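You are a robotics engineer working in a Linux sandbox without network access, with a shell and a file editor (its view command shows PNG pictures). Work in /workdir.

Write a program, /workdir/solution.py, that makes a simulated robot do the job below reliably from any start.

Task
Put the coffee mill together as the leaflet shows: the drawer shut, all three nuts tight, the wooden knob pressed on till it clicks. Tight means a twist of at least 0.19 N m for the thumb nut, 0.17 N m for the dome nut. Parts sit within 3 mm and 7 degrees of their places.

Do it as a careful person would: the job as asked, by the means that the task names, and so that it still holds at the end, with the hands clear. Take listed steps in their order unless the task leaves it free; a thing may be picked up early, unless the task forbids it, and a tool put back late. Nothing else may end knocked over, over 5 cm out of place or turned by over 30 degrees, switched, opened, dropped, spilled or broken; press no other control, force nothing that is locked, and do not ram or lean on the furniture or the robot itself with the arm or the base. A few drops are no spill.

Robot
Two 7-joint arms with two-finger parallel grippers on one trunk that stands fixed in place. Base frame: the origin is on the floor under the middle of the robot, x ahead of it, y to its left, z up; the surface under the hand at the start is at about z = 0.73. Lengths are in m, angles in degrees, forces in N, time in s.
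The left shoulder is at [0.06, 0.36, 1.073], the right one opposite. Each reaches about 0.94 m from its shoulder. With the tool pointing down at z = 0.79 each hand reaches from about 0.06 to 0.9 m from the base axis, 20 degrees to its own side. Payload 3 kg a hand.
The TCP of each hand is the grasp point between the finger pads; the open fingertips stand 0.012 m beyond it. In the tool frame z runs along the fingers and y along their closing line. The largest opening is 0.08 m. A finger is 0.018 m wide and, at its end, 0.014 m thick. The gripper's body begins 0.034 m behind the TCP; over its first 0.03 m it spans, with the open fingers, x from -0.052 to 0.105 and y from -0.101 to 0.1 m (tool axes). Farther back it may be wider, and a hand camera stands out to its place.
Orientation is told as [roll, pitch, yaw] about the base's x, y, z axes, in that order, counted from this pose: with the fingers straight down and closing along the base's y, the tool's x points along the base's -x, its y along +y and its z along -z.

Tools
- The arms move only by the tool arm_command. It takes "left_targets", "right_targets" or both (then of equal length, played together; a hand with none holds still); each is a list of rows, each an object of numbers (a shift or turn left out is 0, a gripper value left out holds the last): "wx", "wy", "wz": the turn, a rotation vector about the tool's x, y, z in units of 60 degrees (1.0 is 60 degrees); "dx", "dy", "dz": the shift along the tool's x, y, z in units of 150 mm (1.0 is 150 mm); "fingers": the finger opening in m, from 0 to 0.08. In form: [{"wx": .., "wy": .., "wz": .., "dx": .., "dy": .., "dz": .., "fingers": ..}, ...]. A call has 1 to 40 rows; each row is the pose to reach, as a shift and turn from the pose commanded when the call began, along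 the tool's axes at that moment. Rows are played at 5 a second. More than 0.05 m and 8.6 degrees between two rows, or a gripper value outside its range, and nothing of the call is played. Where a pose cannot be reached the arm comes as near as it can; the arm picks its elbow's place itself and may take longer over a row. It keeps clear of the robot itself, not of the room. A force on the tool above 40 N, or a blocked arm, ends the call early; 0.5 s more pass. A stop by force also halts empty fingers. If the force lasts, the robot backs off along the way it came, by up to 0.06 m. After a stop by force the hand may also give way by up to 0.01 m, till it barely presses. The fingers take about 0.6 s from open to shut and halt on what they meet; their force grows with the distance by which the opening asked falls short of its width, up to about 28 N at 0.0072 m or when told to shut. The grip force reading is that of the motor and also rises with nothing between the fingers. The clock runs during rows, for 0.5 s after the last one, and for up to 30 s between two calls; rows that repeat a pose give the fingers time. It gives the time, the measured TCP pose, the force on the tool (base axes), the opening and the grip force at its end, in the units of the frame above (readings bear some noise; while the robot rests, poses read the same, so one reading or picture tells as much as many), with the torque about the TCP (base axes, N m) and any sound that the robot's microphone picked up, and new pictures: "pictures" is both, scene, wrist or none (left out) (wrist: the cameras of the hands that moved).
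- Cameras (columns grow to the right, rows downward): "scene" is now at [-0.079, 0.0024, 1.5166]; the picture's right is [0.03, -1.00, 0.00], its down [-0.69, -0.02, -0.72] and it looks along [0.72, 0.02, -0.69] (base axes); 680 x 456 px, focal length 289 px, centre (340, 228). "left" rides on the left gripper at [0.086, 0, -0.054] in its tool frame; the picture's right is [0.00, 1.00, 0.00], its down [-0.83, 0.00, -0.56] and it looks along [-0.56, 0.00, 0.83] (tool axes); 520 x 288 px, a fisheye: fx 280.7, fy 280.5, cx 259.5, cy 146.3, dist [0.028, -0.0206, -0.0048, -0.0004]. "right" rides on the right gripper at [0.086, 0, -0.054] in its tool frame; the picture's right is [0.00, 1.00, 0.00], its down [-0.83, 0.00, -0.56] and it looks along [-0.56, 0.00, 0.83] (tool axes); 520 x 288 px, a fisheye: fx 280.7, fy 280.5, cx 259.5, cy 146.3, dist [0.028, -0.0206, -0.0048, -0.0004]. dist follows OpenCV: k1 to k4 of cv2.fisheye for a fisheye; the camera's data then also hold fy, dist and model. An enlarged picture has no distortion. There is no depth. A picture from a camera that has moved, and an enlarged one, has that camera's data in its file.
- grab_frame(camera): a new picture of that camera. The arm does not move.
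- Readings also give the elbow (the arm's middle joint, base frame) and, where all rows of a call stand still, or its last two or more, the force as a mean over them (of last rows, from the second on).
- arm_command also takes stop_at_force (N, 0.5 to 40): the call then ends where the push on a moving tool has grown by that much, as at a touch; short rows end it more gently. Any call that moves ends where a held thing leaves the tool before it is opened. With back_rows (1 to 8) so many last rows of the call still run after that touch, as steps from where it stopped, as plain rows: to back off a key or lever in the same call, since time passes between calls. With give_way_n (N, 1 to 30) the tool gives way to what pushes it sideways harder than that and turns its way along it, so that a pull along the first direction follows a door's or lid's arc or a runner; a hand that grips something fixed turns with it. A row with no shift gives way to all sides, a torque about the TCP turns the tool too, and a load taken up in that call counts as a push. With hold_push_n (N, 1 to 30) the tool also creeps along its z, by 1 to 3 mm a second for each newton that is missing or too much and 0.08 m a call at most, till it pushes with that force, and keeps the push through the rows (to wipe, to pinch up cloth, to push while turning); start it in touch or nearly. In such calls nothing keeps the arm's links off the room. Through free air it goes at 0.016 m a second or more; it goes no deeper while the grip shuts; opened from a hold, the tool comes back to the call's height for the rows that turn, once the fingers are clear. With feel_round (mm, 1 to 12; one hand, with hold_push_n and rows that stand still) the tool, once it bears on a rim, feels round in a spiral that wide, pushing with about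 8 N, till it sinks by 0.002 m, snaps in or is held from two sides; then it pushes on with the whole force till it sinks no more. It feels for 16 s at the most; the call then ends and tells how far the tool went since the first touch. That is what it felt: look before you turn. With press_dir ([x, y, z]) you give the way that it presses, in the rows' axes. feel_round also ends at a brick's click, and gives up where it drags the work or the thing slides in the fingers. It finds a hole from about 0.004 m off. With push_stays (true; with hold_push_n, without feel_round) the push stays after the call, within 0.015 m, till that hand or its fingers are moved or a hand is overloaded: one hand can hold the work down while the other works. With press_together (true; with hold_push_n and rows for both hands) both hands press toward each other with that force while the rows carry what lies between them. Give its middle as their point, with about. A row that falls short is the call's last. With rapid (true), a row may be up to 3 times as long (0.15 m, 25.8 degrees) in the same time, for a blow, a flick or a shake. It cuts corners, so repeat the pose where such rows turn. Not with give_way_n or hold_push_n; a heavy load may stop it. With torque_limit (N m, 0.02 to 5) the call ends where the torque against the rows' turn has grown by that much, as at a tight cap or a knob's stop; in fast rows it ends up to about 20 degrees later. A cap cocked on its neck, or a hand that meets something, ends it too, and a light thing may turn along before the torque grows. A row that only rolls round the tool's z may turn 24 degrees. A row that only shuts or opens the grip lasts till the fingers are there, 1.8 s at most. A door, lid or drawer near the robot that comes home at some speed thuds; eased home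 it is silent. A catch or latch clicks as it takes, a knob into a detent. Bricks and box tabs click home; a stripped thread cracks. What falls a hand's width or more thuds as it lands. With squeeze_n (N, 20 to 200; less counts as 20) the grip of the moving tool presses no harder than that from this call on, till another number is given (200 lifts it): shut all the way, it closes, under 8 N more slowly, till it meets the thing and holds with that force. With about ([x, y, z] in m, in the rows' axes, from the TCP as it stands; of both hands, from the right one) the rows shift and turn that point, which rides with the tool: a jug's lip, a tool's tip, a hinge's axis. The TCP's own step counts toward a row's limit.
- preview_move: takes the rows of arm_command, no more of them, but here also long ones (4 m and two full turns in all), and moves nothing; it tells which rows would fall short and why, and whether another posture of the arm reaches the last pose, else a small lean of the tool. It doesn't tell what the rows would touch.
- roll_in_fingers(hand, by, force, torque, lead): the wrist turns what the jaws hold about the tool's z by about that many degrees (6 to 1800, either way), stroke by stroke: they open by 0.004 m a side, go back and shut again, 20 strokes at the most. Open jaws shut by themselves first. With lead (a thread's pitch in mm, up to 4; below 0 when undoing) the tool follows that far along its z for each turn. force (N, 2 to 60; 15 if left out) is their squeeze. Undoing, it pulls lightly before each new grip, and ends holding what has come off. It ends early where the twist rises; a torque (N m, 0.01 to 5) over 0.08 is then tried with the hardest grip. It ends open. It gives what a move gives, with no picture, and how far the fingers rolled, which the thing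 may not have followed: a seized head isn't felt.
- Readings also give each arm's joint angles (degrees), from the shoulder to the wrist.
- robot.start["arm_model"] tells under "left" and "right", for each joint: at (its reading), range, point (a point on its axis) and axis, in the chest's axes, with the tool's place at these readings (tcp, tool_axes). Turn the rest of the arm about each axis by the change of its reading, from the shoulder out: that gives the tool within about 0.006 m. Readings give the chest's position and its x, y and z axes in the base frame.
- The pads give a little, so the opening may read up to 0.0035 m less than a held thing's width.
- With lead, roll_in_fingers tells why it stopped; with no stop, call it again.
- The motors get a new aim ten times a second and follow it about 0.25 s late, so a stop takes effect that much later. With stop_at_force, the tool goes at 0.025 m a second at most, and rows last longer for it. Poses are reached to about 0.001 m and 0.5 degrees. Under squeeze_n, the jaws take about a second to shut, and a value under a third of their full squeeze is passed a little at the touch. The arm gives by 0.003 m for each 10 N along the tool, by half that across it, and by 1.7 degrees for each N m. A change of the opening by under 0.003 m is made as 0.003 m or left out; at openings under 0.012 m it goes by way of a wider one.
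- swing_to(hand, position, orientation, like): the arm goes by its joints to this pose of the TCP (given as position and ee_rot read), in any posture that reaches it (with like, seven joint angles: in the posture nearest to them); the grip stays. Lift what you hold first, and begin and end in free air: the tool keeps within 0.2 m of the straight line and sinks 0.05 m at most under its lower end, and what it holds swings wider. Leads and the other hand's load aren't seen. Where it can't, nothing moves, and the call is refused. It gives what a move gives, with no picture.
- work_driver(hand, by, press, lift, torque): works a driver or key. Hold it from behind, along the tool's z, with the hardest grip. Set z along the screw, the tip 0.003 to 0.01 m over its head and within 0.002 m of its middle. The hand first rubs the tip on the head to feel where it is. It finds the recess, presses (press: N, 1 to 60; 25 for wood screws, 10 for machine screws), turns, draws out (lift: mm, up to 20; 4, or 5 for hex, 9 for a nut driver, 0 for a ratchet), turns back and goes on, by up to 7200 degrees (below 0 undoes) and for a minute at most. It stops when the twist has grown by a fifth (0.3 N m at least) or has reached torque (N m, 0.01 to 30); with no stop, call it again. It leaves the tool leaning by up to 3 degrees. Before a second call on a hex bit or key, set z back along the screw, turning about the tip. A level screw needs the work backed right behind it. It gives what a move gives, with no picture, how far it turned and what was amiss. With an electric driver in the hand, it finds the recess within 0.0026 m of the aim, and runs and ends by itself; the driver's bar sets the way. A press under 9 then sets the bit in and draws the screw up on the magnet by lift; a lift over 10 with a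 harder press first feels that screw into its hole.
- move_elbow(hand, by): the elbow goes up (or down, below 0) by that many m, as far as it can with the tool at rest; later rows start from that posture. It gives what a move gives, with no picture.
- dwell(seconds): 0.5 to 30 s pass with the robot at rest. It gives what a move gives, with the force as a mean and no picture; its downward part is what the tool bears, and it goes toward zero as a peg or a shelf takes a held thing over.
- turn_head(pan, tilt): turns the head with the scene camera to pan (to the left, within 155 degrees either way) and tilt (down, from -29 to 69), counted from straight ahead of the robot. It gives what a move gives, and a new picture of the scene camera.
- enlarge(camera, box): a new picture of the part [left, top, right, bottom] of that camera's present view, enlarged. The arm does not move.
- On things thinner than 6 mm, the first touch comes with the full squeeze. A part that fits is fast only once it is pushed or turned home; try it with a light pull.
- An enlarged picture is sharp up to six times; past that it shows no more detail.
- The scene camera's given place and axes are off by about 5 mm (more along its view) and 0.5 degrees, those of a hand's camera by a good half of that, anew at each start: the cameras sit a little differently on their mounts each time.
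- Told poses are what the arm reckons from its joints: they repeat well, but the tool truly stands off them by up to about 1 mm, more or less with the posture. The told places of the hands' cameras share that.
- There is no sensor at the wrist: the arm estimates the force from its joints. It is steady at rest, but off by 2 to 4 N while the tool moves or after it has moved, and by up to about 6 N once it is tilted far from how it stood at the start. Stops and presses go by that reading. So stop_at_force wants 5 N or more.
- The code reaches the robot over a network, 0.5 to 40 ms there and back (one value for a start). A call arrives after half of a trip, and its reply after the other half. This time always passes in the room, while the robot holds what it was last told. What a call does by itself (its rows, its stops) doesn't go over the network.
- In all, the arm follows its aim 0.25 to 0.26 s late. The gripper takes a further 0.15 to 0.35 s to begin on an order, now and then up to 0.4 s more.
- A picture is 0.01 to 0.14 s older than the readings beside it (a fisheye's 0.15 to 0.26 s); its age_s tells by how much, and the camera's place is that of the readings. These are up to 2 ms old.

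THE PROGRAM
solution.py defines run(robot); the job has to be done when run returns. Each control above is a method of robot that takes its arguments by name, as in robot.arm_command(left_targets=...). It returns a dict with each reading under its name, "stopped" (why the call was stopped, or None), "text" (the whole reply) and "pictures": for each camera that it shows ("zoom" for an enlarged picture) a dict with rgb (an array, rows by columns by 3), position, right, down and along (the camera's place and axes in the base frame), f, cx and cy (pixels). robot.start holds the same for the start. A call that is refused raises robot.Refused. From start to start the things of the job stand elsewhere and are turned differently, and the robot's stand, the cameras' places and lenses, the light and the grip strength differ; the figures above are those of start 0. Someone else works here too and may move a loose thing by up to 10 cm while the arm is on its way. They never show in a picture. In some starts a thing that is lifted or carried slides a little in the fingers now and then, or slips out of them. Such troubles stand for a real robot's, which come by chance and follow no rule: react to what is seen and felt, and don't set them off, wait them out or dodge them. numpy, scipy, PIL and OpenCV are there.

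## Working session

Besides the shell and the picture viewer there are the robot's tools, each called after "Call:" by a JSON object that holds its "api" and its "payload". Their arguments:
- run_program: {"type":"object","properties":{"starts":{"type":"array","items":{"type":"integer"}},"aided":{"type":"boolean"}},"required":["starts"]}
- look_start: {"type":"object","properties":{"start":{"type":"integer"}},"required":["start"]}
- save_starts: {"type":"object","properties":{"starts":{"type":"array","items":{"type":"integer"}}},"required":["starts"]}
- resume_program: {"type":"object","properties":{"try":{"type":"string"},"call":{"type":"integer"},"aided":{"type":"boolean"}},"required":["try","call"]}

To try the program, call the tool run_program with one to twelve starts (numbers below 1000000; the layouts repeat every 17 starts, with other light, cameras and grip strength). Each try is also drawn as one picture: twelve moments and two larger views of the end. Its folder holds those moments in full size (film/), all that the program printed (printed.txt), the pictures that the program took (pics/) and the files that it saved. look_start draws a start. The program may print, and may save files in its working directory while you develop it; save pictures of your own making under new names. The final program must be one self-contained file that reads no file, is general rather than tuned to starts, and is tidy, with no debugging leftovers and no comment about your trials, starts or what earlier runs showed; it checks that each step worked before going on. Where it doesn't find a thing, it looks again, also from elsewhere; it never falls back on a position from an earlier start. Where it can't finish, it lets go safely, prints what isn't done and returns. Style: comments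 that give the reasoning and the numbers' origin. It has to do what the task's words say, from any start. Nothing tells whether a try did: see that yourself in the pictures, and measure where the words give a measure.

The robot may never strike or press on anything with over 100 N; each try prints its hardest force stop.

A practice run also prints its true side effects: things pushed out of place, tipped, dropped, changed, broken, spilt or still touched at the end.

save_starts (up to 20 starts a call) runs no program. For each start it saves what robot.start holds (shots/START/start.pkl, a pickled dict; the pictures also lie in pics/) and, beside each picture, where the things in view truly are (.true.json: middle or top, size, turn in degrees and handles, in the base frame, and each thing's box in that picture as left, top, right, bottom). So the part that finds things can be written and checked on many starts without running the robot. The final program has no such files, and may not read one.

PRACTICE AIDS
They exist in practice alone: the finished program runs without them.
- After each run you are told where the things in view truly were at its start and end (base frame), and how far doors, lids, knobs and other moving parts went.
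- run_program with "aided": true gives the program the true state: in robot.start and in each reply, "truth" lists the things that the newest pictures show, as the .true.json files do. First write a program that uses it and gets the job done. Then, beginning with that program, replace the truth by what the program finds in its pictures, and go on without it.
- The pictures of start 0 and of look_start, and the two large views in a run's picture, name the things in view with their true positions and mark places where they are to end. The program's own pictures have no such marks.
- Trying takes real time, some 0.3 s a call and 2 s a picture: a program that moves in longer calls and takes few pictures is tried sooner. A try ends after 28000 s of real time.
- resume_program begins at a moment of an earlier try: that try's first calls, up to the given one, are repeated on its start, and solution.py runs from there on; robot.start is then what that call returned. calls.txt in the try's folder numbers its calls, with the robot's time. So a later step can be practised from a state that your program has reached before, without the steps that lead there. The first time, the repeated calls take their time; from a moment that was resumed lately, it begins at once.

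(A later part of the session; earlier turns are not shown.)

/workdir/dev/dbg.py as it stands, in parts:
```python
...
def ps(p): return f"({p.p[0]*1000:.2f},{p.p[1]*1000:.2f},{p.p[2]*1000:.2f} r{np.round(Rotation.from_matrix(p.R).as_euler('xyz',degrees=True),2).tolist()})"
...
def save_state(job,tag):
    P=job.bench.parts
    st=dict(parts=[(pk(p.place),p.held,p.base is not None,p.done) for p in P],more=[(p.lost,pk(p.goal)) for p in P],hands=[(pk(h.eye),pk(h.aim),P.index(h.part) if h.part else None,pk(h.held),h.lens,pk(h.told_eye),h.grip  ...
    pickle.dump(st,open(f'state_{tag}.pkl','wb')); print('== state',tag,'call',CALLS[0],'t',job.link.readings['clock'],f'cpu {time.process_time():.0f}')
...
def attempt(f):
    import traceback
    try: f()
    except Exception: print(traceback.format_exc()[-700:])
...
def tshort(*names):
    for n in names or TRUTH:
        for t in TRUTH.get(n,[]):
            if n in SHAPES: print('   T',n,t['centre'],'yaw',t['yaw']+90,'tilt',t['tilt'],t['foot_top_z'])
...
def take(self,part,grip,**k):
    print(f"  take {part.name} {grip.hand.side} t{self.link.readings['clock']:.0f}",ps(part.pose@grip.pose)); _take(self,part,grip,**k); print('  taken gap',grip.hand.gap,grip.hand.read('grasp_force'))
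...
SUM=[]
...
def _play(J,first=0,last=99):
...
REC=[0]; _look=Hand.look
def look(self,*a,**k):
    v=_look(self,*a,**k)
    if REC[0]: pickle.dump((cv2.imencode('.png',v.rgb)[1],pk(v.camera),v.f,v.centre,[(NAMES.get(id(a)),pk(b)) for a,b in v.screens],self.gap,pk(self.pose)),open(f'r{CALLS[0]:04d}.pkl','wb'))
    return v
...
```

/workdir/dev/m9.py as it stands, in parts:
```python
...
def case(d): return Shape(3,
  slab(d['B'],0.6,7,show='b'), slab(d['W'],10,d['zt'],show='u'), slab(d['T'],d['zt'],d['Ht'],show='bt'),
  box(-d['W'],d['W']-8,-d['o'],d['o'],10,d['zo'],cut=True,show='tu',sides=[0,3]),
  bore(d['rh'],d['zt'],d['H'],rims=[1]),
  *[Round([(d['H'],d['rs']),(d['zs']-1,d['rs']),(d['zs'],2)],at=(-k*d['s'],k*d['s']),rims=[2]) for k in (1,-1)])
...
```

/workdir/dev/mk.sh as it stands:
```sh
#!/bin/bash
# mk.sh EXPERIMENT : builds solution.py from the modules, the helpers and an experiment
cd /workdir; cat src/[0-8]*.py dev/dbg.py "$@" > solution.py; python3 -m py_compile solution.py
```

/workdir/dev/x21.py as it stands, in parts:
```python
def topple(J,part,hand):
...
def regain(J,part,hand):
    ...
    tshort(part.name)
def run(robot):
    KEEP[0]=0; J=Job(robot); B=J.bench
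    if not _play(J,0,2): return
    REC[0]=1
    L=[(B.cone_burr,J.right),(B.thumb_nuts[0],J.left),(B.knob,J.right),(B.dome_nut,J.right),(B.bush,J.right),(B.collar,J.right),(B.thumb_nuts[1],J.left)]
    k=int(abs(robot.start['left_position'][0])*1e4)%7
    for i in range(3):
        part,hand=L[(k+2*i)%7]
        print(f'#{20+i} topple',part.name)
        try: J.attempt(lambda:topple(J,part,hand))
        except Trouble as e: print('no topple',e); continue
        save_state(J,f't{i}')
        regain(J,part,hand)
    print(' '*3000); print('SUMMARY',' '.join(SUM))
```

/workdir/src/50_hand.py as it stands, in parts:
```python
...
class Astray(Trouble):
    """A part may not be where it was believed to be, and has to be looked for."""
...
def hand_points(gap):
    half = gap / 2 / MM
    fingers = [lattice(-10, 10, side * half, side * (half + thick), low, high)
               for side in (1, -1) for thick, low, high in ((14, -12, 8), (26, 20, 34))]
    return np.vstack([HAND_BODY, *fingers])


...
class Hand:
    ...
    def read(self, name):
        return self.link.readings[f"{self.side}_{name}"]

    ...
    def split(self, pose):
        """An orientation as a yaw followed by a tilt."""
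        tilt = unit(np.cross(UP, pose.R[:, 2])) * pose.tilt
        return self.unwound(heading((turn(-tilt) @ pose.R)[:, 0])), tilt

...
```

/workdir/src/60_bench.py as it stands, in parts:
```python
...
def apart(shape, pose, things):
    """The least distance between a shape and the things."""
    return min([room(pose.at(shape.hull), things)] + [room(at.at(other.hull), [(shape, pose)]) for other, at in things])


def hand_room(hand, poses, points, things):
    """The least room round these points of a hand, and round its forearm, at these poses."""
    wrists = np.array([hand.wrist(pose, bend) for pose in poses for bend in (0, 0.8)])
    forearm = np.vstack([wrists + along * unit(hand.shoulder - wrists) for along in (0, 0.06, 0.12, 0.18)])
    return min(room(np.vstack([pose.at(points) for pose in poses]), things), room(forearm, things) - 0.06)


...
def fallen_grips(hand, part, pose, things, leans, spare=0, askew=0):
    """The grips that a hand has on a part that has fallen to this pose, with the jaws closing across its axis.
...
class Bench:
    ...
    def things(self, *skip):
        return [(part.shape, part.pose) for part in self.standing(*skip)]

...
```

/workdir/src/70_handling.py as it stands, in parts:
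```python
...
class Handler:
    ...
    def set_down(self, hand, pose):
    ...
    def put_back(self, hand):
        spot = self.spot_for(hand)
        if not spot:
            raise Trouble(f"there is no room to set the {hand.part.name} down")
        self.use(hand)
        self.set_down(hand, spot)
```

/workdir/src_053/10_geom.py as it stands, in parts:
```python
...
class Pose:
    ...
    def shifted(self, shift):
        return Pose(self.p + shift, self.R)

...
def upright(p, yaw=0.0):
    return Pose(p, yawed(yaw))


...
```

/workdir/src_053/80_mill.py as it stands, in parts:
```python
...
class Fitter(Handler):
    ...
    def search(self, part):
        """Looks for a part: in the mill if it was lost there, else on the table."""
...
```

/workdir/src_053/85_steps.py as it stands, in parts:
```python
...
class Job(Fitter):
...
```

```bash
cd /workdir; sed -n 118,150p dev/dbg.py; python3 - <<'E'
s=open('/workdir/dev/x21.py').read().split('def run(robot)')[0]
s+='''
def corner(J,part,hand,d,rng):
    B=J.bench
    def step():
        if part.lost: raise Astray(part)
        if not part.fallen: return
        for askew in (90,45,-45):
            for g in fallen_grips(hand,part,part.pose,B.things(part),(0,),askew=askew):
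                J.take(part,g); m=part.middle*[1,1,0]
                for x in (0.66,0.63,0.69,0.6,0.72):
                    yaw=-90*hand.outward+rng.uniform(-12,12)
                    pose=upright([x,B.case.pose.p[1]+d*hand.outward,0],yaw-(part.pose@g.pose).yaw)@part.pose.shifted(-m)
                    if apart(part.shape,pose,B.things())>0.012 and hand_room(hand,[pose@g.pose],hand_points(g.hold.opening),B.things())>0.004:
                        J.set_down(hand,pose); print('CORNERED',part.name,ps(pose)); return
                J.put_back(hand); return
    J.search(part); J.attempt(step); hand.look(part.pose.p,0.1); tshort(part.name)
def run(robot):
    KEEP[0]=0; J=Job(robot); B=J.bench
    if not _play(J,0,5): return
    REC[0]=1
    k=int(abs(robot.start['left_position'][0])*1e4); rng=np.random.default_rng(k)
    if B.knob.pose.p[0]>0.89:
        print('#19 far knob'); regain(J,B.knob,J.right)
    _play(J,6,6)
    L=[(B.thumb_nuts[0],J.left),(B.dome_nut,J.right),(B.thumb_nuts[1],J.left),(B.bush,J.right),(B.knob,J.right),(B.collar,J.right)]
    for i in range(3):
        part,hand=L[(k+i)%6]
        print(f'#{20+i} topple',part.name)
        try:
            J.attempt(lambda:topple(J,part,hand)); corner(J,part,hand,rng.uniform(0.125,0.15),rng)
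        except Trouble as e: print('no topple',e); SUM.append('NOTOPPLE '+part.name); attempt(J.withdraw); continue
        print(f'#{30+i} regain',part.name); save_state(J,f't{i}')
        regain(J,part,hand)
    print(' '*3000); print('SUMMARY',' '.join(SUM))
'''
open('/workdir/dev/x24.py','w').write(s)
E
dev/mk.sh dev/x24.py
```

```text
def lower(self,hand,*way):
    r=_lower(self,hand,*way); print(f'  lowered {hand.part.name}: {(hand.load.p[2]-way[-1].p[2])*1000:.2f} above, F',hand.read('contact_force'))
    if not r: SUM.append(f'<caught {hand.part.name}>')
    return r
Handler.lower=lower
_take=Handler.take
def take(self,part,grip,**k):
    print(f"  take {part.name} {grip.hand.side} t{self.link.readings['clock']:.0f}",ps(part.pose@grip.pose)); _take(self,part,grip,**k); print('  taken gap',grip.hand.gap,grip.hand.read('grasp_force'))
Handler.take=take
_survey=Handler.survey
def survey(self,near=None):
    r=_survey(self,near); row=[]
    for p in self.bench.parts:
        T=TRUTH.get(TRUE.get(p.name,p.name))
        if p.lost: row.append(p.name+' MISSING')
        elif T and not p.base and not p.held:
            e=min(flat(true_pose(t).p-p.pose.p) for t in T)*1000
            if e>4 or p.pose.tilt>5: row.append(f'{p.name} {e:.0f} tilt {p.pose.tilt:.0f}')
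    print(f"  survey t{self.link.readings['clock']:.0f}",row)
    for h in r:
        for pl in r[h]: _n[0]+=1; cv2.imwrite(f'v{_n[0]:03d}_plan.jpg',pl.rgb[...,::-1])
    return r
Handler.survey=survey
_travel=Bench.travel
def travel(self,hand,goal,*a,**k):
    try: _travel(self,hand,goal,*a,**k)
    except Astray: say(hand,'  LOST'); raise
    except Trouble: say(hand,'  MISS',goal); print('   joints',hand.read('joint angles'),hand.link.readings['text'][:200].replace('\n',' ')); raise
Bench.travel=travel
_recover=Job.recover
def recover(self,trouble):
    print(f"  RECOVER t{self.link.readings['clock']:.0f} call {CALLS[0]}"); shot(self.link,'scene',[200,130,500,330],'recover')
    SUM.append(f'[{trouble}]')
```

Call:
{"api": "run_program", "payload": {"starts": [0,11,2,7,12,15], "aided": true}}

```text
start 0: the program ran to its end; ended at 1025 s after 710 calls; force stops 0; side effects: none; picture: runs/055_start0/film.png
truly, at the start (base frame, m): mill case middle [0.783, -0.041, 0.78], turned -117.0 degrees; mill drawer middle [0.632, 0.194, 0.753], turned -83.0 degrees; ring burr middle [0.616, -0.068, 0.742], turned -84.0 degrees; cone burr middle [0.604, -0.199, 0.787], turned -89.0 degrees; copper hopper middle [0.818, 0.169, 0.753], turned -71.0 degrees; brass bush middle [0.634, -0.135, 0.736], turned -117.0 degrees; setting ring middle [0.693, -0.293, 0.734], turned -83.0 degrees; steel collar middle [0.605, -0.297, 0.735], turned -72.0 degrees; crank middle [0.747, -0.256, 0.743], turned -93.0 degrees; thumb nut middle [0.596, 0.309, 0.741], turned -80.0 degrees; thumb nut middle [0.763, 0.297, 0.741], turned -89.0 degrees; dome nut middle [0.779, -0.36, 0.741], turned -83.0 degrees; wooden knob middle [0.927, -0.17, 0.75], turned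 -80.0 degrees
truly, at the end (base frame, m): mill case middle [0.65, 0.103, 0.78], turned -88.0 degrees; mill drawer middle [0.629, 0.103, 0.763], turned -88.0 degrees; ring burr middle [0.651, 0.103, 0.811], turned -109.0 degrees; cone burr middle [0.641, 0.098, 0.851], turned -93.0 degrees; copper hopper middle [0.64, 0.096, 0.844], turned 129.0 degrees; brass bush middle [0.634, -0.135, 0.736], turned -117.0 degrees; setting ring middle [0.693, -0.293, 0.734], turned -83.0 degrees; steel collar middle [0.584, -0.303, 0.735], turned -90.0 degrees; crank middle [0.747, -0.256, 0.743], turned -93.0 degrees; thumb nut middle [0.596, 0.309, 0.741], turned -80.0 degrees; thumb nut middle [0.731, 0.316, 0.741], turned -53.0 degrees; dome nut middle [0.779, -0.36, 0.741], turned -83.0 degrees; wooden knob middle [0.67, -0.081, 0.75], turned 50.0 degrees; black plug middle [0.778, 0.486, 0.736], turned -90.0 degrees; black lead middle [0.656, 0.534, 0.732]; black plug middle [0.778, 0.582, 0.736], turned -90.0 degrees
                                                                                                                                                                                                                                                                                                                                                                                                                                                                                                                                                                                                                                                                                                                                                                                                                                                                                                                                                                                                                                                                                                                                                                                                                                                                                                                                                                                                                       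                                                                                                                                                                                                                                                                                                                                                                                                                                                                                                                                                                                                                                                           
SUMMARY #0:0 #1:100 <slid case> #2:162 #3:218 #4:271 #5:314 [the wooden knob was not where it should be] OK wooden knob #6:444 [the wooden knob was not where it should be] <slid wooden knob> [the wooden knob was not where it should be] OK wooden knob [the steel collar was not where it should be] OK steel collar [the thumb nut was not where it should be] [the thumb nut does not rest as it seemed to] [the thumb nut does not rest as it seemed to] <slid thumb nut> <caught thumb nut> OK thumb nut

start 11: the program ran to its end; ended at 1208 s after 794 calls; force stops 0; side effects: none; picture: runs/055_start11/film.png
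truly, at the start (base frame, m): mill case middle [0.769, -0.039, 0.78], turned -80.0 degrees; mill drawer middle [0.652, 0.134, 0.753], turned -98.0 degrees; ring burr middle [0.586, -0.2, 0.742], turned -98.0 degrees; cone burr middle [0.586, -0.268, 0.787], turned -117.0 degrees; copper hopper middle [0.82, 0.176, 0.753], turned -84.0 degrees; brass bush middle [0.671, -0.171, 0.736], turned -54.0 degrees; setting ring middle [0.587, -0.126, 0.734], turned -89.0 degrees; steel collar middle [0.736, -0.339, 0.735], turned -74.0 degrees; crank middle [0.785, -0.2, 0.743], turned -75.0 degrees; thumb nut middle [0.622, 0.34, 0.741], turned -118.0 degrees; thumb nut middle [0.726, 0.244, 0.741], turned -109.0 degrees; dome nut middle [0.858, -0.316, 0.741], turned -63.0 degrees; wooden knob middle [0.849, -0.263, 0.75], turned -61.0 degrees; black plug middle [0.778, 0.486, 0.736], turned -90.0 degrees; black lead middle [0.656, 0.534, 0.732]
truly, at the end (base frame, m): 
                                                                                                                                                                                                                                                                                                                                                                                                                                                                                                                                                                                                                                                                                                                                                                                                                                                                                                                                                                                                                                                                                                                                                                                                                                                                                                                                                                                                                                                            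                                                                                                                                                                                                                                                                                                                                                                                                                                                        
SUMMARY #0:0 #1:102 #2:162 #3:216 #4:269 #5:313 #6:356 [the wooden knob was not where it should be] [the wooden knob was not where it should be] OK wooden knob <slid steel collar> [the steel collar was not where it should be] [the steel collar does not rest as it seemed to] [the steel collar does not rest as it seemed to] [the steel collar does not rest as it seemed to] [the steel collar does not rest as it seemed to] [the steel collar does not rest as it seemed to] <slid steel collar> OK steel collar [the thumb nut was not where it should be] [the thumb nut does not rest as it seemed to] [the thumb nut does not rest as it seemed to] OK thumb nut

start 2: the program ran to its end; ended at 819 s after 557 calls; force stops 0; side effects: none; picture: runs/055_start2/film.png
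truly, at the start (base frame, m): mill case middle [0.823, -0.011, 0.78], turned -86.0 degrees; mill drawer middle [0.637, 0.117, 0.753], turned -79.0 degrees; ring burr middle [0.576, -0.057, 0.742], turned -88.0 degrees; cone burr middle [0.649, -0.253, 0.787], turned -98.0 degrees; copper hopper middle [0.818, 0.242, 0.753], turned -80.0 degrees; brass bush middle [0.69, -0.189, 0.736], turned -71.0 degrees; setting ring middle [0.704, -0.278, 0.734], turned -89.0 degrees; steel collar middle [0.598, -0.255, 0.735], turned -53.0 degrees; crank middle [0.777, -0.171, 0.743], turned -74.0 degrees; thumb nut middle [0.6, 0.258, 0.741], turned -124.0 degrees; thumb nut middle [0.704, 0.345, 0.741], turned -55.0 degrees; dome nut middle [0.753, -0.319, 0.741], turned -81.0 degrees; wooden knob middle [0.804, -0.276, 0.75], turned -77.0 degrees
truly, at the end (base frame, m): mill case middle [0.652, 0.101, 0.78], turned -90.0 degrees; mill drawer middle [0.631, 0.1, 0.763], turned -90.0 degrees; ring burr middle [0.652, 0.101, 0.811], turned -89.0 degrees; cone burr middle [0.651, 0.101, 0.85], turned -93.0 degrees; copper hopper middle [0.652, 0.102, 0.838], turned 135.0 degrees; brass bush middle [0.703, -0.182, 0.736], turned -71.0 degrees; setting ring middle [0.686, -0.253, 0.734], turned -88.0 degrees; steel collar middle [0.581, -0.267, 0.735], turned -41.0 degrees; crank middle [0.777, -0.171, 0.743], turned -74.0 degrees; thumb nut middle [0.6, 0.258, 0.741], turned -124.0 degrees; thumb nut middle [0.704, 0.345, 0.741], turned -55.0 degrees; dome nut middle [0.753, -0.319, 0.741], turned -81.0 degrees; wooden knob middle [0.67, -0.103, 0.75], turned -94.0 degrees; black lead middle [0.656, 0.534, 0.732]; black plug middle [0.778, 0.486, 0.736], turned -90.0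 degrees
                                                                                                                                                                                                                                                                                                                                                                                                                                                                                                                                                                                                                                                                                                                                                                                                                                                                                                                                                                                                                                                                                                                                                                                                                                                                                                                                                                                                                                                                                                                                                                                                                                                                                                                                                                                                                                                                                                                                                                                                                                                                                                                                                                                                                                                                                                                                     
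SUMMARY #0:0 #1:109 #2:180 #3:234 #4:285 #5:328 #6:378 [the brass bush was not where it should be] OK brass bush <slid wooden knob> [the wooden knob was not where it should be] OK wooden knob [the steel collar was not where it should be] OK steel collar

start 7: the program ran to its end; ended at 937 s after 636 calls; force stops 0; side effects: none; picture: runs/055_start7/film.png
truly, at the start (base frame, m): mill case middle [0.764, -0.041, 0.78], turned -94.0 degrees; mill drawer middle [0.637, 0.182, 0.753], turned -74.0 degrees; ring burr middle [0.59, -0.17, 0.742], turned -77.0 degrees; cone burr middle [0.634, -0.272, 0.787], turned -57.0 degrees; copper hopper middle [0.81, 0.231, 0.753], turned -76.0 degrees; brass bush middle [0.817, -0.179, 0.736], turned -76.0 degrees; setting ring middle [0.705, -0.242, 0.734], turned -95.0 degrees; steel collar middle [0.658, -0.217, 0.735], turned -87.0 degrees; crank middle [0.768, -0.272, 0.743], turned -77.0 degrees; thumb nut middle [0.585, 0.298, 0.741], turned -74.0 degrees; thumb nut middle [0.632, 0.296, 0.741], turned -103.0 degrees; dome nut middle [0.852, -0.327, 0.741], turned -55.0 degrees; wooden knob middle [0.879, -0.27, 0.75], turned -99.0 degrees
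truly, at the end (base frame, m): mill case middle [0.651, 0.03, 0.78], turned -90.0 degrees; mill drawer middle [0.63, 0.03, 0.763], turned -90.0 degrees; ring burr middle [0.651, 0.03, 0.811], turned -36.0 degrees; cone burr middle [0.651, 0.03, 0.85], turned -50.0 degrees; copper hopper middle [0.651, 0.031, 0.838], turned 135.0 degrees; setting ring middle [0.705, -0.242, 0.734], turned -95.0 degrees; steel collar middle [0.657, -0.218, 0.735], turned -86.0 degrees; crank middle [0.768, -0.272, 0.743], turned -77.0 degrees; thumb nut middle [0.585, 0.298, 0.741], turned -74.0 degrees; thumb nut middle [0.69, 0.2, 0.741], turned -16.0 degrees; dome nut middle [0.852, -0.327, 0.741], turned -55.0 degrees; wooden knob middle [0.765, -0.345, 0.742], turned -42.0 degrees; black plug middle [0.778, 0.486, 0.736], turned -90.0 degrees; black lead middle [0.656, 0.534, 0.732]; leaflet middle [1.056, 0.078, 0.863], turned -75.0 degrees; black plug middle [0.777, 0.582, 0.736], turned -90.0 degrees
                                                                                                                                                                                                                                                                                                                                                                                                                                                                                                                                                                                                                                                                                                                                                                                                                                                                                                                                                                                                                                                                                                                                                                                                                                                                                                                                                                                                                                               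                                                                                                                                                                                                                                                                                                                                                                                                                                                                                                                                                                                                                                                                                                                                      
SUMMARY #0:0 #1:102 [the case was not where it should be] #2:207 #3:261 #4:315 #5:362 #6:410 <slid hopper> NOTOPPLE wooden knob [the steel collar was not where it should be] OK steel collar [the thumb nut was not where it should be] [the thumb nut was not where it should be] [the thumb nut does not rest as it seemed to] [the thumb nut does not rest as it seemed to] <slid thumb nut> OK thumb nut

start 12: the program ran to its end; ended at 550 s after 388 calls; force stops 0; side effects: none; picture: runs/055_start12/film.png
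truly, at the start (base frame, m): mill case middle [0.773, -0.026, 0.78], turned -87.0 degrees; mill drawer middle [0.636, 0.144, 0.753], turned -77.0 degrees; ring burr middle [0.584, -0.113, 0.742], turned -103.0 degrees; cone burr middle [0.623, -0.258, 0.787], turned -102.0 degrees; copper hopper middle [0.808, 0.236, 0.753], turned -80.0 degrees; brass bush middle [0.821, -0.134, 0.736], turned -98.0 degrees; setting ring middle [0.635, -0.183, 0.734], turned -89.0 degrees; steel collar middle [0.7, -0.311, 0.735], turned -73.0 degrees; crank middle [0.88, -0.117, 0.743], turned -90.0 degrees; thumb nut middle [0.703, 0.359, 0.741], turned -129.0 degrees; thumb nut middle [0.694, 0.279, 0.741], turned -88.0 degrees; dome nut middle [0.806, -0.259, 0.741], turned -113.0 degrees; wooden knob middle [0.796, -0.191, 0.75], turned -88.0 degrees
truly, at the end (base frame, m): mill case middle [0.651, 0.09, 0.78], turned -90.0 degrees; mill drawer middle [0.629, 0.09, 0.763], turned -90.0 degrees; ring burr middle [0.651, 0.091, 0.811], turned -128.0 degrees; cone burr middle [0.59, -0.066, 0.739], turned -21.0 degrees; copper hopper middle [0.808, 0.236, 0.753], turned -80.0 degrees; brass bush middle [0.821, -0.134, 0.736], turned -98.0 degrees; setting ring middle [0.635, -0.183, 0.734], turned -89.0 degrees; steel collar middle [0.7, -0.311, 0.735], turned -73.0 degrees; crank middle [0.88, -0.117, 0.743], turned -90.0 degrees; thumb nut middle [0.703, 0.359, 0.741], turned -129.0 degrees; thumb nut middle [0.694, 0.279, 0.741], turned -88.0 degrees; dome nut middle [0.806, -0.259, 0.741], turned -113.0 degrees; wooden knob middle [0.796, -0.191, 0.75], turned -88.0 degrees
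cone burr left t536 (588.33,-69.97,746.87 r[0.0, 50.0, -124.74])
  MISS l t538 (622.20,-90.80,1045.90 r[0.7, 49.5, -123.9]) err [1.0, 1.96, 215.42] [-0.67, -0.09, 0.3] F[2.0, 0.2, -1.5] T[0.0, 0.04, 0.39] gap 0.0794 0.2 
   joints [53.3, 42.4, -3.9, 66.2, -44.6, 88.7, -65.9] clock: 538.3 left_position: [0.6222, -0.0908, 1.0459] left_ee_rot: [0.7, 49.5, -123.9] left_contact_force: [2.0, 0.2, -1.5] left_ft_torque: [0.0, 0.04, 0.39] left_finger_gap: 0.0794 left_grasp_force: 
Trying again: a hand did not get where it was sent.
  RECOVER t538 call 373
  take cone burr left t542 (588.33,-69.97,746.87 r[0.0, 50.0, -124.74])
  MISS l t544 (622.20,-90.80,1045.90 r[0.7, 49.5, -123.9]) err [1.0, 1.96, 215.42] [-0.67, -0.09, 0.3] F[2.0, 0.2, -1.5] T[0.0, 0.04, 0.39] gap 0.0794 0.1 
   joints [53.3, 42.4, -3.9, 66.2, -44.6, 88.7, -65.9] clock: 544.4 left_position: [0.6222, -0.0908, 1.0459] left_ee_rot: [0.7, 49.5, -123.9] left_contact_force: [2.0, 0.2, -1.5] left_ft_torque: [0.0, 0.04, 0.39] left_finger_gap: 0.0794 left_grasp_force: 
Trying again: a hand did not get where it was sent.
  RECOVER t544 call 380
  take cone burr left t548 (588.33,-69.97,746.87 r[0.0, 50.0, -124.74])
  MISS l t550 (622.10,-90.70,1046.10 r[0.7, 49.5, -123.9]) err [0.9, 2.06, 215.62] [-0.67, -0.09, 0.3] F[2.2, 0.1, -1.7] T[-0.01, 0.03, 0.43] gap 0.0794 0.0 
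   joints [53.3, 42.4, -3.9, 66.3, -44.6, 88.7, -65.9] clock: 550.5 left_position: [0.6221, -0.0907, 1.0461] left_ee_rot: [0.7, 49.5, -123.9] left_contact_force: [2.2, 0.1, -1.7] left_ft_torque: [-0.01, 0.03, 0.43] left_finger_gap: 0.0794 left_grasp_force
 print('  taken gap',grip.hand.gap,grip.hand.read('grasp_force'))
                                                                                                              ~~~~~^^^^^^^^^^^^^^^^^^^^
  File "solution.py", line 1424, in take
    (self.review if part.doubtful else self.refit)(part, self.sights(hand, part, stations, gap))
                                                         ~~~~~~~~~~~^^^^^^^^^^^^^^^^^^^^^^^^^^^
  File "solution.py", line 1322, in sights
    self.bench.travel(hand, station, rest=LOOK_REST, fingers=fingers)
    ~~~~~~~~~~~~~~~~~^^^^^^^^^^^^^^^^^^^^^^^^^^^^^^^^^^^^^^^^^^^^^^^^
  File "solution.py", line 2263, in travel
    try: _travel(self,hand,goal,*a,**k)
         ~~~~~~~^^^^^^^^^^^^^^^^^^^^^^^
  File "solution.py", line 1193, in travel
    raise Trouble("a hand did not get where it was sent")
<run_path>.Trouble: a hand did not get where it was sent

start 15: the program ran to its end; ended at 1069 s after 736 calls; force stops 0; side effects: none; picture: runs/055_start15/film.png
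truly, at the start (base frame, m): mill case middle [0.785, 0.012, 0.78], turned -89.0 degrees; mill drawer middle [0.661, 0.169, 0.753], turned -92.0 degrees; ring burr middle [0.631, -0.159, 0.742], turned -71.0 degrees; cone burr middle [0.645, -0.338, 0.787], turned -79.0 degrees; copper hopper middle [0.833, 0.21, 0.753], turned -97.0 degrees; brass bush middle [0.759, -0.093, 0.736], turned -109.0 degrees; setting ring middle [0.713, -0.262, 0.734], turned -68.0 degrees; steel collar middle [0.722, -0.352, 0.735], turned -103.0 degrees; crank middle [0.792, -0.224, 0.743], turned -114.0 degrees; thumb nut middle [0.606, 0.298, 0.741], turned -95.0 degrees; thumb nut middle [0.698, 0.326, 0.741], turned -65.0 degrees; dome nut middle [0.795, -0.338, 0.741], turned -121.0 degrees; wooden knob middle [0.902, -0.199, 0.75], turned -71.0 degrees
truly, at the end (base frame, m): mill case middle [0.652, 0.039, 0.78], turned -90.0 degrees; mill drawer middle [0.63, 0.04, 0.763], turned -90.0 degrees; ring burr middle [0.652, 0.039, 0.811], turned -60.0 degrees; cone burr middle [0.652, 0.039, 0.85], turned -80.0 degrees; copper hopper middle [0.652, 0.04, 0.838], turned 135.0 degrees; brass bush middle [0.759, -0.093, 0.736], turned -109.0 degrees; setting ring middle [0.713, -0.263, 0.734], turned -68.0 degrees; steel collar middle [0.743, -0.339, 0.735], turned -81.0 degrees; crank middle [0.792, -0.224, 0.743], turned -114.0 degrees; thumb nut middle [0.669, 0.222, 0.741], turned 131.0 degrees; thumb nut middle [0.698, 0.326, 0.741], turned -65.0 degrees; dome nut middle [0.795, -0.338, 0.741], turned -121.0 degrees; wooden knob middle [0.728, -0.202, 0.75], turned -78.0 degrees; black plug middle [0.778, 0.486, 0.736], turned -90.0 degrees; black lead middle [0.656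, 0.534, 0.732]; black plug middle [0.778, 0.582, 0.736], turned -90.0 degrees
                                                                                                                                                                                                                                                                                                                                                                                                                                                                                                                                                                                                                                                                                                                                                                                                                                                                                                                                                                                                                                                                                                                                                                                                                                                                                                                                                                                                                                                                                                                                                                                                                                                                                                                                                                                                                                                                                              
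SUMMARY #0:0 #1:107 #2:173 #3:226 #4:278 #5:319 [the wooden knob was not where it should be] [the wooden knob was not where it should be] OK wooden knob #6:486 [the wooden knob was not where it should be] [the wooden knob does not rest as it seemed to] [the wooden knob does not rest as it seemed to] <slid wooden knob> <caught wooden knob> [a hand met something on its way up] [a hand met something on its way up] [a hand met something on its way up] OK wooden knob [the steel collar was not where it should be] OK steel collar [the thumb nut was not where it should be] [the thumb nut does not rest as it seemed to] [the thumb nut does not rest as it seemed to] OK thumb nut
```

```bash
cd /workdir; sed -n '/^#6 /,$p' runs/055_start0/printed.txt | grep -v "^  fit\|^ *$" | cut -c1-210 | head -90
```

```text
#6 fitting the hopper
  take hopper left t455 (819.15,169.22,780.00 r[-0.0, 36.0, -161.53])
  taken gap 0.0286 28.1
  load[85] hopper seen d [-0.44, 0.31, 0.21] [-0.05, 0.34, -0.0] [0.87, 0.96, 0.72, 0.75, 0.84] across 0.55   gap 0.0286
  lowered hopper: 0.83 above, F [-0.1, -2.9, 0.6]
   T copper hopper [0.653, 0.091, 0.838] yaw 225.0 tilt 0 [0.815, 0.862]
   T mill case [0.653, 0.09, 0.78] yaw 0.0 tilt 0 [0.73, 0.831]
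== state 6 call 331 t 510.8 cpu 58
#20 topple wooden knob
  take wooden knob right t511 (770.08,-140.21,760.00 r[0.0, 0.0, 32.2])
  taken gap 0.026 28.0
TOPPLED wooden knob lean 45
   T wooden knob [0.777, -0.155, 0.743] yaw 207.0 tilt 84 [0.721, 0.764]
  elbow right [0.28, -0.4, 1.31] -> [0.26, -0.36, 1.33] 1.5s
  survey t547 ['wooden knob 21 tilt 82']
  take wooden knob right t547 (777.69,-155.23,743.50 r[0.0, 0.0, -69.24])
  taken gap 0.0401 28.1
  LOST r t568 (774.00,-151.10,763.50 r[0.2, 0.1, -63.5]) F[1.2, 0.0, 2.7] T[0.2, 0.16, 0.29] gap 0.0 21.9 stopped in row 1 (right hand): the held thing left the tool; the commanded pose is now the measured one
Trying again: the wooden knob was not where it should be.
  RECOVER t568 call 371
   T wooden knob [0.752, -0.161, 0.743] yaw 226.0 tilt 82 [0.722, 0.763]
  survey t583 ['wooden knob 20 tilt 82']
  take wooden knob right t583 (742.96,-165.54,743.50 r[0.0, 0.0, -65.99])
  taken gap 0.0398 24.4
  load[104] wooden knob seen d [1.09, -0.23, -12.98] [1.57, -24.11, 0.6] [0.94, 0.86, 0.87, 0.87, 0.83] across 18.36 SLID  gap 0.0393
  STOP r t609 (660.10,-49.20,760.20 r[-1.5, 17.2, 93.5]) F[0.0, -1.2, 0.5] T[0.26, 0.04, 0.03] gap 0.0393 28.3 stopped in row 4 (right hand): the force on the tool changed by as much as was asked; the commanded
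  STOP r t611 (659.10,-44.60,757.60 r[-1.6, 22.7, 93.0]) F[-0.9, -0.7, 1.5] T[0.21, 0.14, 0.27] gap 0.0393 27.9 stopped in row 3 (right hand): the force on the tool changed by as much as was asked; the commande
  lowered wooden knob: 0.44 above, F [-0.9, -0.7, 1.5]
CORNERED wooden knob (640.04,-51.40,740.83 r[-0.41, 83.24, 3.64])
   T wooden knob [0.659, -0.049, 0.743] yaw 12.0 tilt 84 [0.721, 0.764]
#30 regain wooden knob
== state t0 call 405 t 614.4 cpu 65
Trying again: the wooden knob was not where it should be.
  RECOVER t614 call 405
   T wooden knob [0.659, -0.049, 0.743] yaw 12.0 tilt 84 [0.721, 0.764]
  survey t642 ['case 14 tilt 0', 'wooden knob 20 tilt 82']
  take wooden knob right t642 (658.96,-48.59,743.50 r[0.0, 0.0, 94.5])
  elbow right [0.32, -0.31, 1.26] -> [0.32, -0.3, 1.26] 1.7s
  taken gap 0.0405 27.5
  elbow right [0.34, -0.29, 1.22] -> [0.33, -0.26, 1.22] 0.9s
  load[114] wooden knob seen d [-0.02, -0.51, 0.36] [0.14, -23.76, 2.03] [0.9, 0.93, 0.9, 0.92, 0.91] across 4.90   gap 0.0405
  lowered wooden knob: -0.29 above, F [0.1, 1.5, 3.5]
  take wooden knob right t680 (675.63,-83.29,746.87 r[0.0, 50.0, -39.99])
  taken gap 0.0258 28.3
  load[119] wooden knob seen d [1.66, -0.25, -0.77] [-0.33, -8.94, 0.6] [0.64, 0.71, 0.73, 0.73, 0.77] across 2.61   gap 0.0258
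  STOP r t709 (670.70,-83.40,757.90 r[0.1, -32.1, 95.5]) F[-1.2, 0.6, 2.0] T[0.04, -0.07, -0.11] gap 0.0258 27.5 stopped in row 8 (right hand): the force on the tool changed by as much as was asked; the command
  lowered wooden knob: 0.47 above, F [-1.2, 0.6, 2.0]
  take wooden knob right t712 (670.39,-80.56,760.00 r[0.0, 0.0, 54.6])
  elbow right [0.34, -0.36, 1.24] -> [0.34, -0.34, 1.24] 1.0s
  elbow right [0.27, -0.17, 1.24] -> [0.31, -0.25, 1.25] 1.4s
  elbow right [0.34, -0.31, 1.24] -> [0.33, -0.29, 1.25] 2.0s
  taken gap 0.0262 27.6
  load[124] wooden knob seen d [-0.06, -0.25, 0.63] [-0.21, -2.02, -0.02] [0.98, 0.71, 0.81, 0.98, 0.91] across 0.69   gap 0.0262
  STOP r t743 (670.90,-80.20,760.20 r[-0.1, 0.1, 54.8]) F[-1.0, -1.1, 3.2] T[0.19, -0.07, 0.2] gap 0.0262 27.7 stopped in row 8 (right hand): the force on the tool changed by as much as was asked; the commanded
  lowered wooden knob: -0.00 above, F [-1.0, -1.1, 3.2]
   T wooden knob [0.67, -0.081, 0.75] yaw 140.0 tilt 0 [0.73, 0.77]
#21 topple steel collar
  take steel collar right t746 (605.74,-296.50,743.50 r[0.0, 0.0, 21.64])
  elbow right [0.3, -0.44, 1.28] -> [0.3, -0.38, 1.3] 1.2s
  taken gap 0.0172 27.5
TOPPLED steel collar lean -45
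   T steel collar [0.584, -0.303, 0.735] yaw 4.0 tilt 0 [0.73, 0.74]
  survey t781 ['case 14 tilt 0']
   T steel collar [0.584, -0.303, 0.735] yaw 4.0 tilt 0 [0.73, 0.74]
#31 regain steel collar
== state t1 call 534 t 781.0 cpu 76
Trying again: the steel collar was not where it should be.
  RECOVER t781 call 534
   T steel collar [0.584, -0.303, 0.735] yaw 4.0 tilt 0 [0.73, 0.74]
  survey t797 ['case 14 tilt 0']
  take steel collar right t797 (583.62,-303.10,743.50 r[0.0, 0.0, 21.2])
  elbow right [0.27, -0.23, 1.29] -> [0.28, -0.3, 1.3] 2.3s
  taken gap 0.0162 28.5
  load[140] steel collar seen d [1.39, -0.06, -0.76] [-0.23, -0.39, -0.02] [1.0, 1.0, 1.0, 1.0, 1.0] across 0.38   gap 0.0162
  STOP r t829 (584.20,-303.10,744.40 r[-0.0, 0.1, 21.4]) F[-0.8, 0.2, 3.3] T[0.15, 0.05, 0.25] gap 0.0162 27.7 stopped in row 8 (right hand): the force on the tool changed by as much as was asked; the commanded
  lowered steel collar: -0.10 above, F [-0.8, 0.2, 3.3]
   T steel collar [0.584, -0.303, 0.735] yaw 0.0 tilt 0 [0.73, 0.74]
#22 topple thumb nut
  take thumb nut left t833 (763.74,297.15,749.00 r[0.0, 0.0, -20.1])
  elbow left [0.34, 0.25, 1.19] -> [0.35, 0.28, 1.21] 1.4s
  taken gap 0.0236 27.9
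TOPPLED thumb nut lean 35
   T thumb nut [0.596, 0.309, 0.741] yaw 10.0 tilt 0 [0.73, 0.752]
   T thumb nut [0.728, 0.31, 0.741] yaw -48.0 tilt 180 [0.73, 0.752]
  survey t876 ['case 13 tilt 0']
   T thumb nut [0.596, 0.309, 0.741] yaw 10.0 tilt 0 [0.73, 0.752]
   T thumb nut [0.728, 0.31, 0.741] yaw -48.0 tilt 180 [0.73, 0.752]
#32 regain thumb nut
== state t2 call 606 t 876.3 cpu 84
Trying again: the thumb nut was not where it should be.
```

```bash
cd /workdir; sed -n '/^#5 /,$p' runs/055_start12/printed.txt | grep -v "^  fit\|^ *$" | cut -c1-330 | head -32; tail -30 runs/055_start12/calls.txt | head -12
```

```text
#5 fitting the cone burr
  take cone burr right t419 (623.90,-259.48,818.00 r[0.0, 0.0, 25.11])
  taken gap 0.0099 45.2
  KEY t439.8 call 287 heard thud
  LOST r t440 (645.60,14.10,928.20 r[-0.1, 0.2, 28.7]) F[0.5, -1.8, -0.4] T[0.21, -0.14, 0.06] gap 0.0 32.0 stopped in row 20 (right hand): the held thing left the tool; the commanded pose is now the measured one
Trying again: the cone burr was not where it should be.
  RECOVER t440 call 287
   T cone burr [0.591, -0.067, 0.74] yaw 79.0 tilt 96 [0.716, 0.763]
  survey t465 ['cone burr 57 tilt 97', 'crank 6 tilt 0']
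  take cone burr left t465 (588.33,-69.97,746.87 r[0.0, 50.0, -124.74])
  MISS l t490 (622.20,-90.80,1031.00 r[1.0, 49.2, -123.2]) err [1.0, 1.96, 200.52] [-1.03, -0.09, 0.77] F[2.6, 0.4, -1.3] T[0.25, 0.26, 0.18] gap 0.0794 0.1 
   joints [53.1, 43.2, -3.9, 66.8, -44.3, 87.7, -64.6] clock: 489.5 left_position: [0.6222, -0.0908, 1.031] left_ee_rot: [1.0, 49.2, -123.2] left_contact_force: [2.6, 0.4, -1.3] left_ft_torque: [0.25, 0.26, 0.18] left_finger_gap: 0.0794 left_grasp_force: 
Trying again: a hand did not get where it was sent.
  RECOVER t490 call 317
  take cone burr left t494 (588.33,-69.97,746.87 r[0.0, 50.0, -124.74])
  MISS l t496 (622.00,-91.00,1043.60 r[0.7, 49.6, -123.9]) err [0.8, 1.76, 213.12] [-0.59, -0.15, 0.3] F[1.7, 0.6, -0.5] T[0.03, 0.13, 0.28] gap 0.0794 0.0 
   joints [53.2, 42.5, -3.9, 66.4, -44.6, 88.5, -65.8] clock: 495.8 left_position: [0.622, -0.091, 1.0436] left_ee_rot: [0.7, 49.6, -123.9] left_contact_force: [1.7, 0.6, -0.5] left_ft_torque: [0.03, 0.13, 0.28] left_finger_gap: 0.0794 left_grasp_force: 0
Trying again: a hand did not get where it was sent.
  RECOVER t496 call 324
  take cone burr left t500 (588.33,-69.97,746.87 r[0.0, 50.0, -124.74])
  MISS l t502 (622.30,-90.80,1045.90 r[0.7, 49.5, -123.9]) err [1.1, 1.96, 215.42] [-0.67, -0.09, 0.3] F[1.2, 0.0, -1.1] T[0.06, 0.03, 0.35] gap 0.0794 0.0 
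   joints [53.3, 42.4, -3.9, 66.2, -44.6, 88.7, -65.9] clock: 501.9 left_position: [0.6223, -0.0908, 1.0459] left_ee_rot: [0.7, 49.5, -123.9] left_contact_force: [1.2, 0.0, -1.1] left_ft_torque: [0.06, 0.03, 0.35] left_finger_gap: 0.0794 left_grasp_force:
Trying again: a hand did not get where it was sent.
  RECOVER t502 call 331
  take cone burr left t506 (588.33,-69.97,746.87 r[0.0, 50.0, -124.74])
  MISS l t508 (622.30,-90.70,1045.90 r[0.7, 49.5, -123.9]) err [1.1, 2.06, 215.42] [-0.67, -0.09, 0.3] F[1.4, 0.2, -1.1] T[0.03, 0.05, 0.35] gap 0.0794 0.0 
   joints [53.3, 42.4, -3.9, 66.2, -44.6, 88.7, -65.9] clock: 507.9 left_position: [0.6223, -0.0907, 1.0459] left_ee_rot: [0.7, 49.5, -123.9] left_contact_force: [1.4, 0.2, -1.1] left_ft_torque: [0.03, 0.05, 0.35] left_finger_gap: 0.0794 left_grasp_force:
Trying again: a hand did not get where it was sent.
  RECOVER t508 call 338
  take cone burr left t512 (588.33,-69.97,746.87 r[0.0, 50.0, -124.74])
  MISS l t514 (622.30,-90.70,1045.90 r[0.7, 49.5, -123.9]) err [1.1, 2.06, 215.42] [-0.67, -0.09, 0.3] F[1.4, 0.3, -1.3] T[0.02, 0.05, 0.35] gap 0.0794 0.1 
   joints [53.3, 42.4, -3.9, 66.2, -44.6, 88.7, -65.9] clock: 514.0 left_position: [0.6223, -0.0907, 1.0459] left_ee_rot: [0.7, 49.5, -123.9] left_contact_force: [1.4, 0.3, -1.3] left_ft_torque: [0.02, 0.05, 0.35] left_finger_gap: 0.0794 left_grasp_force:
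359 526.2 s arm_command
360 526.2 s enlarge
361 527.3 s arm_command
362 528.0 s arm_command
363 529.1 s arm_command
364 530.2 s arm_command
365 531.3 s arm_command
366 532.2 s arm_command
367 532.2 s enlarge
368 533.4 s arm_command
369 534.1 s arm_command
370 535.2 s arm_command
```

```bash
cd /workdir; sed -n '/^#20 /,/^#21 /p' runs/055_start15/printed.txt | grep -v "^  fit\|^ *$\|elbow" | cut -c1-250 | head -60
```

```text
#20 topple wooden knob
  take wooden knob right t550 (748.46,-160.53,760.00 r[0.0, 0.0, 31.16])
  taken gap 0.0255 43.5
TOPPLED wooden knob lean 35
   T wooden knob [0.719, -0.232, 0.745] yaw 115.0 tilt 103 [0.724, 0.766]
  survey t592 ['wooden knob 9 tilt 0']
   T wooden knob [0.719, -0.232, 0.745] yaw 115.0 tilt 103 [0.724, 0.766]
#30 regain wooden knob
== state t0 call 386 t 591.9 cpu 71
Trying again: the wooden knob was not where it should be.
  RECOVER t592 call 386
   T wooden knob [0.719, -0.232, 0.745] yaw 115.0 tilt 103 [0.724, 0.766]
  survey t607 ['wooden knob 8 tilt 0']
  take wooden knob right t607 (713.08,-226.03,760.00 r[0.0, 0.0, 86.59])
Trying again: the wooden knob does not rest as it seemed to.
  RECOVER t621 call 407
  take wooden knob right t626 (720.71,-226.56,747.11 r[0.0, 42.0, 60.37])
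Trying again: the wooden knob does not rest as it seemed to.
  RECOVER t633 call 418
  take wooden knob right t638 (720.08,-226.81,746.87 r[0.0, 50.0, 78.3])
  taken gap 0.0258 44.3
  load[120] wooden knob seen d [-5.17, -0.46, 4.36] [-0.21, 17.13, 0.65] [0.83, 0.62, 0.64, 0.65, 0.74] across 5.22 SLID  gap 0.0258
  STOP r t660 (729.20,-202.30,770.00 r[-1.5, -38.8, 78.5]) F[0.2, 0.0, -0.8] T[0.18, 0.04, -0.09] gap 0.0258 44.4 stopped in row 5 (right hand): the arm was blocked (forearm on something outside); the commanded pose is now the measured one
  STOP r t661 (729.30,-200.50,770.40 r[-1.6, -39.0, 78.7]) F[0.5, -0.5, -1.5] T[0.25, 0.06, -0.12] gap 0.0258 44.1 stopped in row 2 (right hand): the arm was blocked (forearm on something outside); the commanded pose is now the measured one
  lowered wooden knob: 13.78 above, F [0.5, -0.5, -1.5]
  STOP r t664 (728.60,-199.10,772.90 r[-1.5, -39.1, 78.8]) F[1.1, -1.1, -1.2] T[0.31, 0.09, -0.08] gap 0.0437 0.0 stopped in row 2 (right hand): the arm was blocked; the commanded pose is now the measured one
  take wooden knob right t664 (729.66,-200.65,760.00 r[0.0, 0.0, 28.39])
  STOP r t664 (727.00,-197.00,776.50 r[-1.4, -39.1, 78.7]) F[1.7, -1.0, -0.7] T[0.23, 0.14, -0.05] gap 0.0437 0.1 stopped in row 2 (right hand): the arm was blocked; the commanded pose is now the measured one
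  MISS r t664 (727.00,-197.00,776.50 r[-1.4, -39.1, 78.7]) err [-2.66, 3.65, -23.5] [36.9, 22.68, -86.34] F[1.7, -1.0, -0.7] T[0.23, 0.14, -0.05] gap 0.0437 0.1 stopped in row 2 (right hand): the arm was blocked; the commanded pose is now the measure
   joints [-36.3, 64.9, 49.0, 102.1, -11.0, 21.7, -79.1] clock: 664.5 left_position: [0.4789, 0.3288, 1.0013] left_ee_rot: [0.1, -0.2, 0.1] left_contact_force: [0.7, 0.0, 0.4] left_ft_torque: [0.19, 0.13, -0.04] left_finger_gap: 0.0361 left_grasp_for
Trying again: a hand met something on its way up.
  RECOVER t664 call 443
  STOP r t669 (728.00,-196.10,789.30 r[-1.5, -39.1, 78.8]) F[0.7, -1.2, -1.0] T[0.22, 0.14, -0.17] gap 0.0437 0.1 stopped in row 3 (right hand): the arm was blocked (forearm on something outside); the commanded pose is now the measured one
  take wooden knob right t669 (729.66,-200.65,760.00 r[0.0, 0.0, 28.39])
  STOP r t671 (726.40,-194.60,793.00 r[-1.5, -39.1, 78.8]) F[0.6, -0.1, -0.9] T[0.21, 0.07, -0.12] gap 0.0437 0.1 stopped in row 1 (right hand): the arm was blocked; the commanded pose is now the measured one
  MISS r t671 (726.40,-194.60,793.00 r[-1.5, -39.1, 78.8]) err [-3.26, 6.05, -7.0] [36.94, 22.62, -86.28] F[0.6, -0.1, -0.9] T[0.21, 0.07, -0.12] gap 0.0437 0.1 stopped in row 1 (right hand): the arm was blocked; the commanded pose is now the measure
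   joints [-36.9, 63.0, 50.0, 103.3, -10.6, 22.2, -78.3] clock: 670.9 left_position: [0.4787, 0.3283, 1.0011] left_ee_rot: [0.1, -0.2, 0.1] left_contact_force: [-0.4, -0.6, 0.0] left_ft_torque: [0.01, -0.11, 0.01] left_finger_gap: 0.0361 left_grasp_f
Trying again: a hand met something on its way up.
  RECOVER t671 call 450
  STOP r t675 (725.30,-193.00,795.80 r[-1.4, -39.1, 78.7]) F[0.6, -0.2, -0.5] T[0.28, 0.06, -0.22] gap 0.0437 0.0 stopped in row 2 (right hand): the arm was blocked; the commanded pose is now the measured one
  take wooden knob right t675 (729.66,-200.65,760.00 r[0.0, 0.0, 28.39])
  STOP r t677 (724.70,-191.70,800.80 r[-1.4, -39.1, 78.8]) F[0.9, -0.6, -0.5] T[0.15, 0.11, -0.17] gap 0.0437 0.0 stopped in row 1 (right hand): the arm was blocked; the commanded pose is now the measured one
  MISS r t677 (724.70,-191.70,800.80 r[-1.4, -39.1, 78.8]) err [-4.96, 8.95, 0.8] [36.88, 22.71, -86.25] F[0.9, -0.6, -0.5] T[0.15, 0.11, -0.17] gap 0.0437 0.0 stopped in row 1 (right hand): the arm was blocked; the commanded pose is now the measured
   joints [-37.1, 62.0, 50.4, 104.1, -10.4, 22.3, -77.7] clock: 677.0 left_position: [0.4787, 0.328, 1.0011] left_ee_rot: [0.1, -0.2, 0.1] left_contact_force: [-0.2, 0.2, 0.0] left_ft_torque: [-0.04, -0.09, -0.03] left_finger_gap: 0.0361 left_grasp_f
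Trying again: a hand met something on its way up.
  RECOVER t677 call 457
  STOP r t682 (724.70,-190.30,812.90 r[-1.4, -39.1, 78.7]) F[0.3, 0.5, -0.5] T[0.07, 0.1, -0.17] gap 0.0437 0.1 stopped in row 3 (right hand): the arm was blocked; the commanded pose is now the measured one
  take wooden knob right t682 (729.66,-200.65,760.00 r[0.0, 0.0, 28.39])
  taken gap 0.0255 44.1
  load[130] wooden knob seen d [-0.87, -0.03, -0.02] [0.41, -1.79, 0.08] [0.99, 0.78, 0.93, 0.96, 0.97] across 1.51   gap 0.0255
  lowered wooden knob: -0.10 above, F [-0.8, -1.2, 2.8]
   T wooden knob [0.728, -0.202, 0.75] yaw 12.0 tilt 0 [0.73, 0.77]
#21 topple steel collar
```

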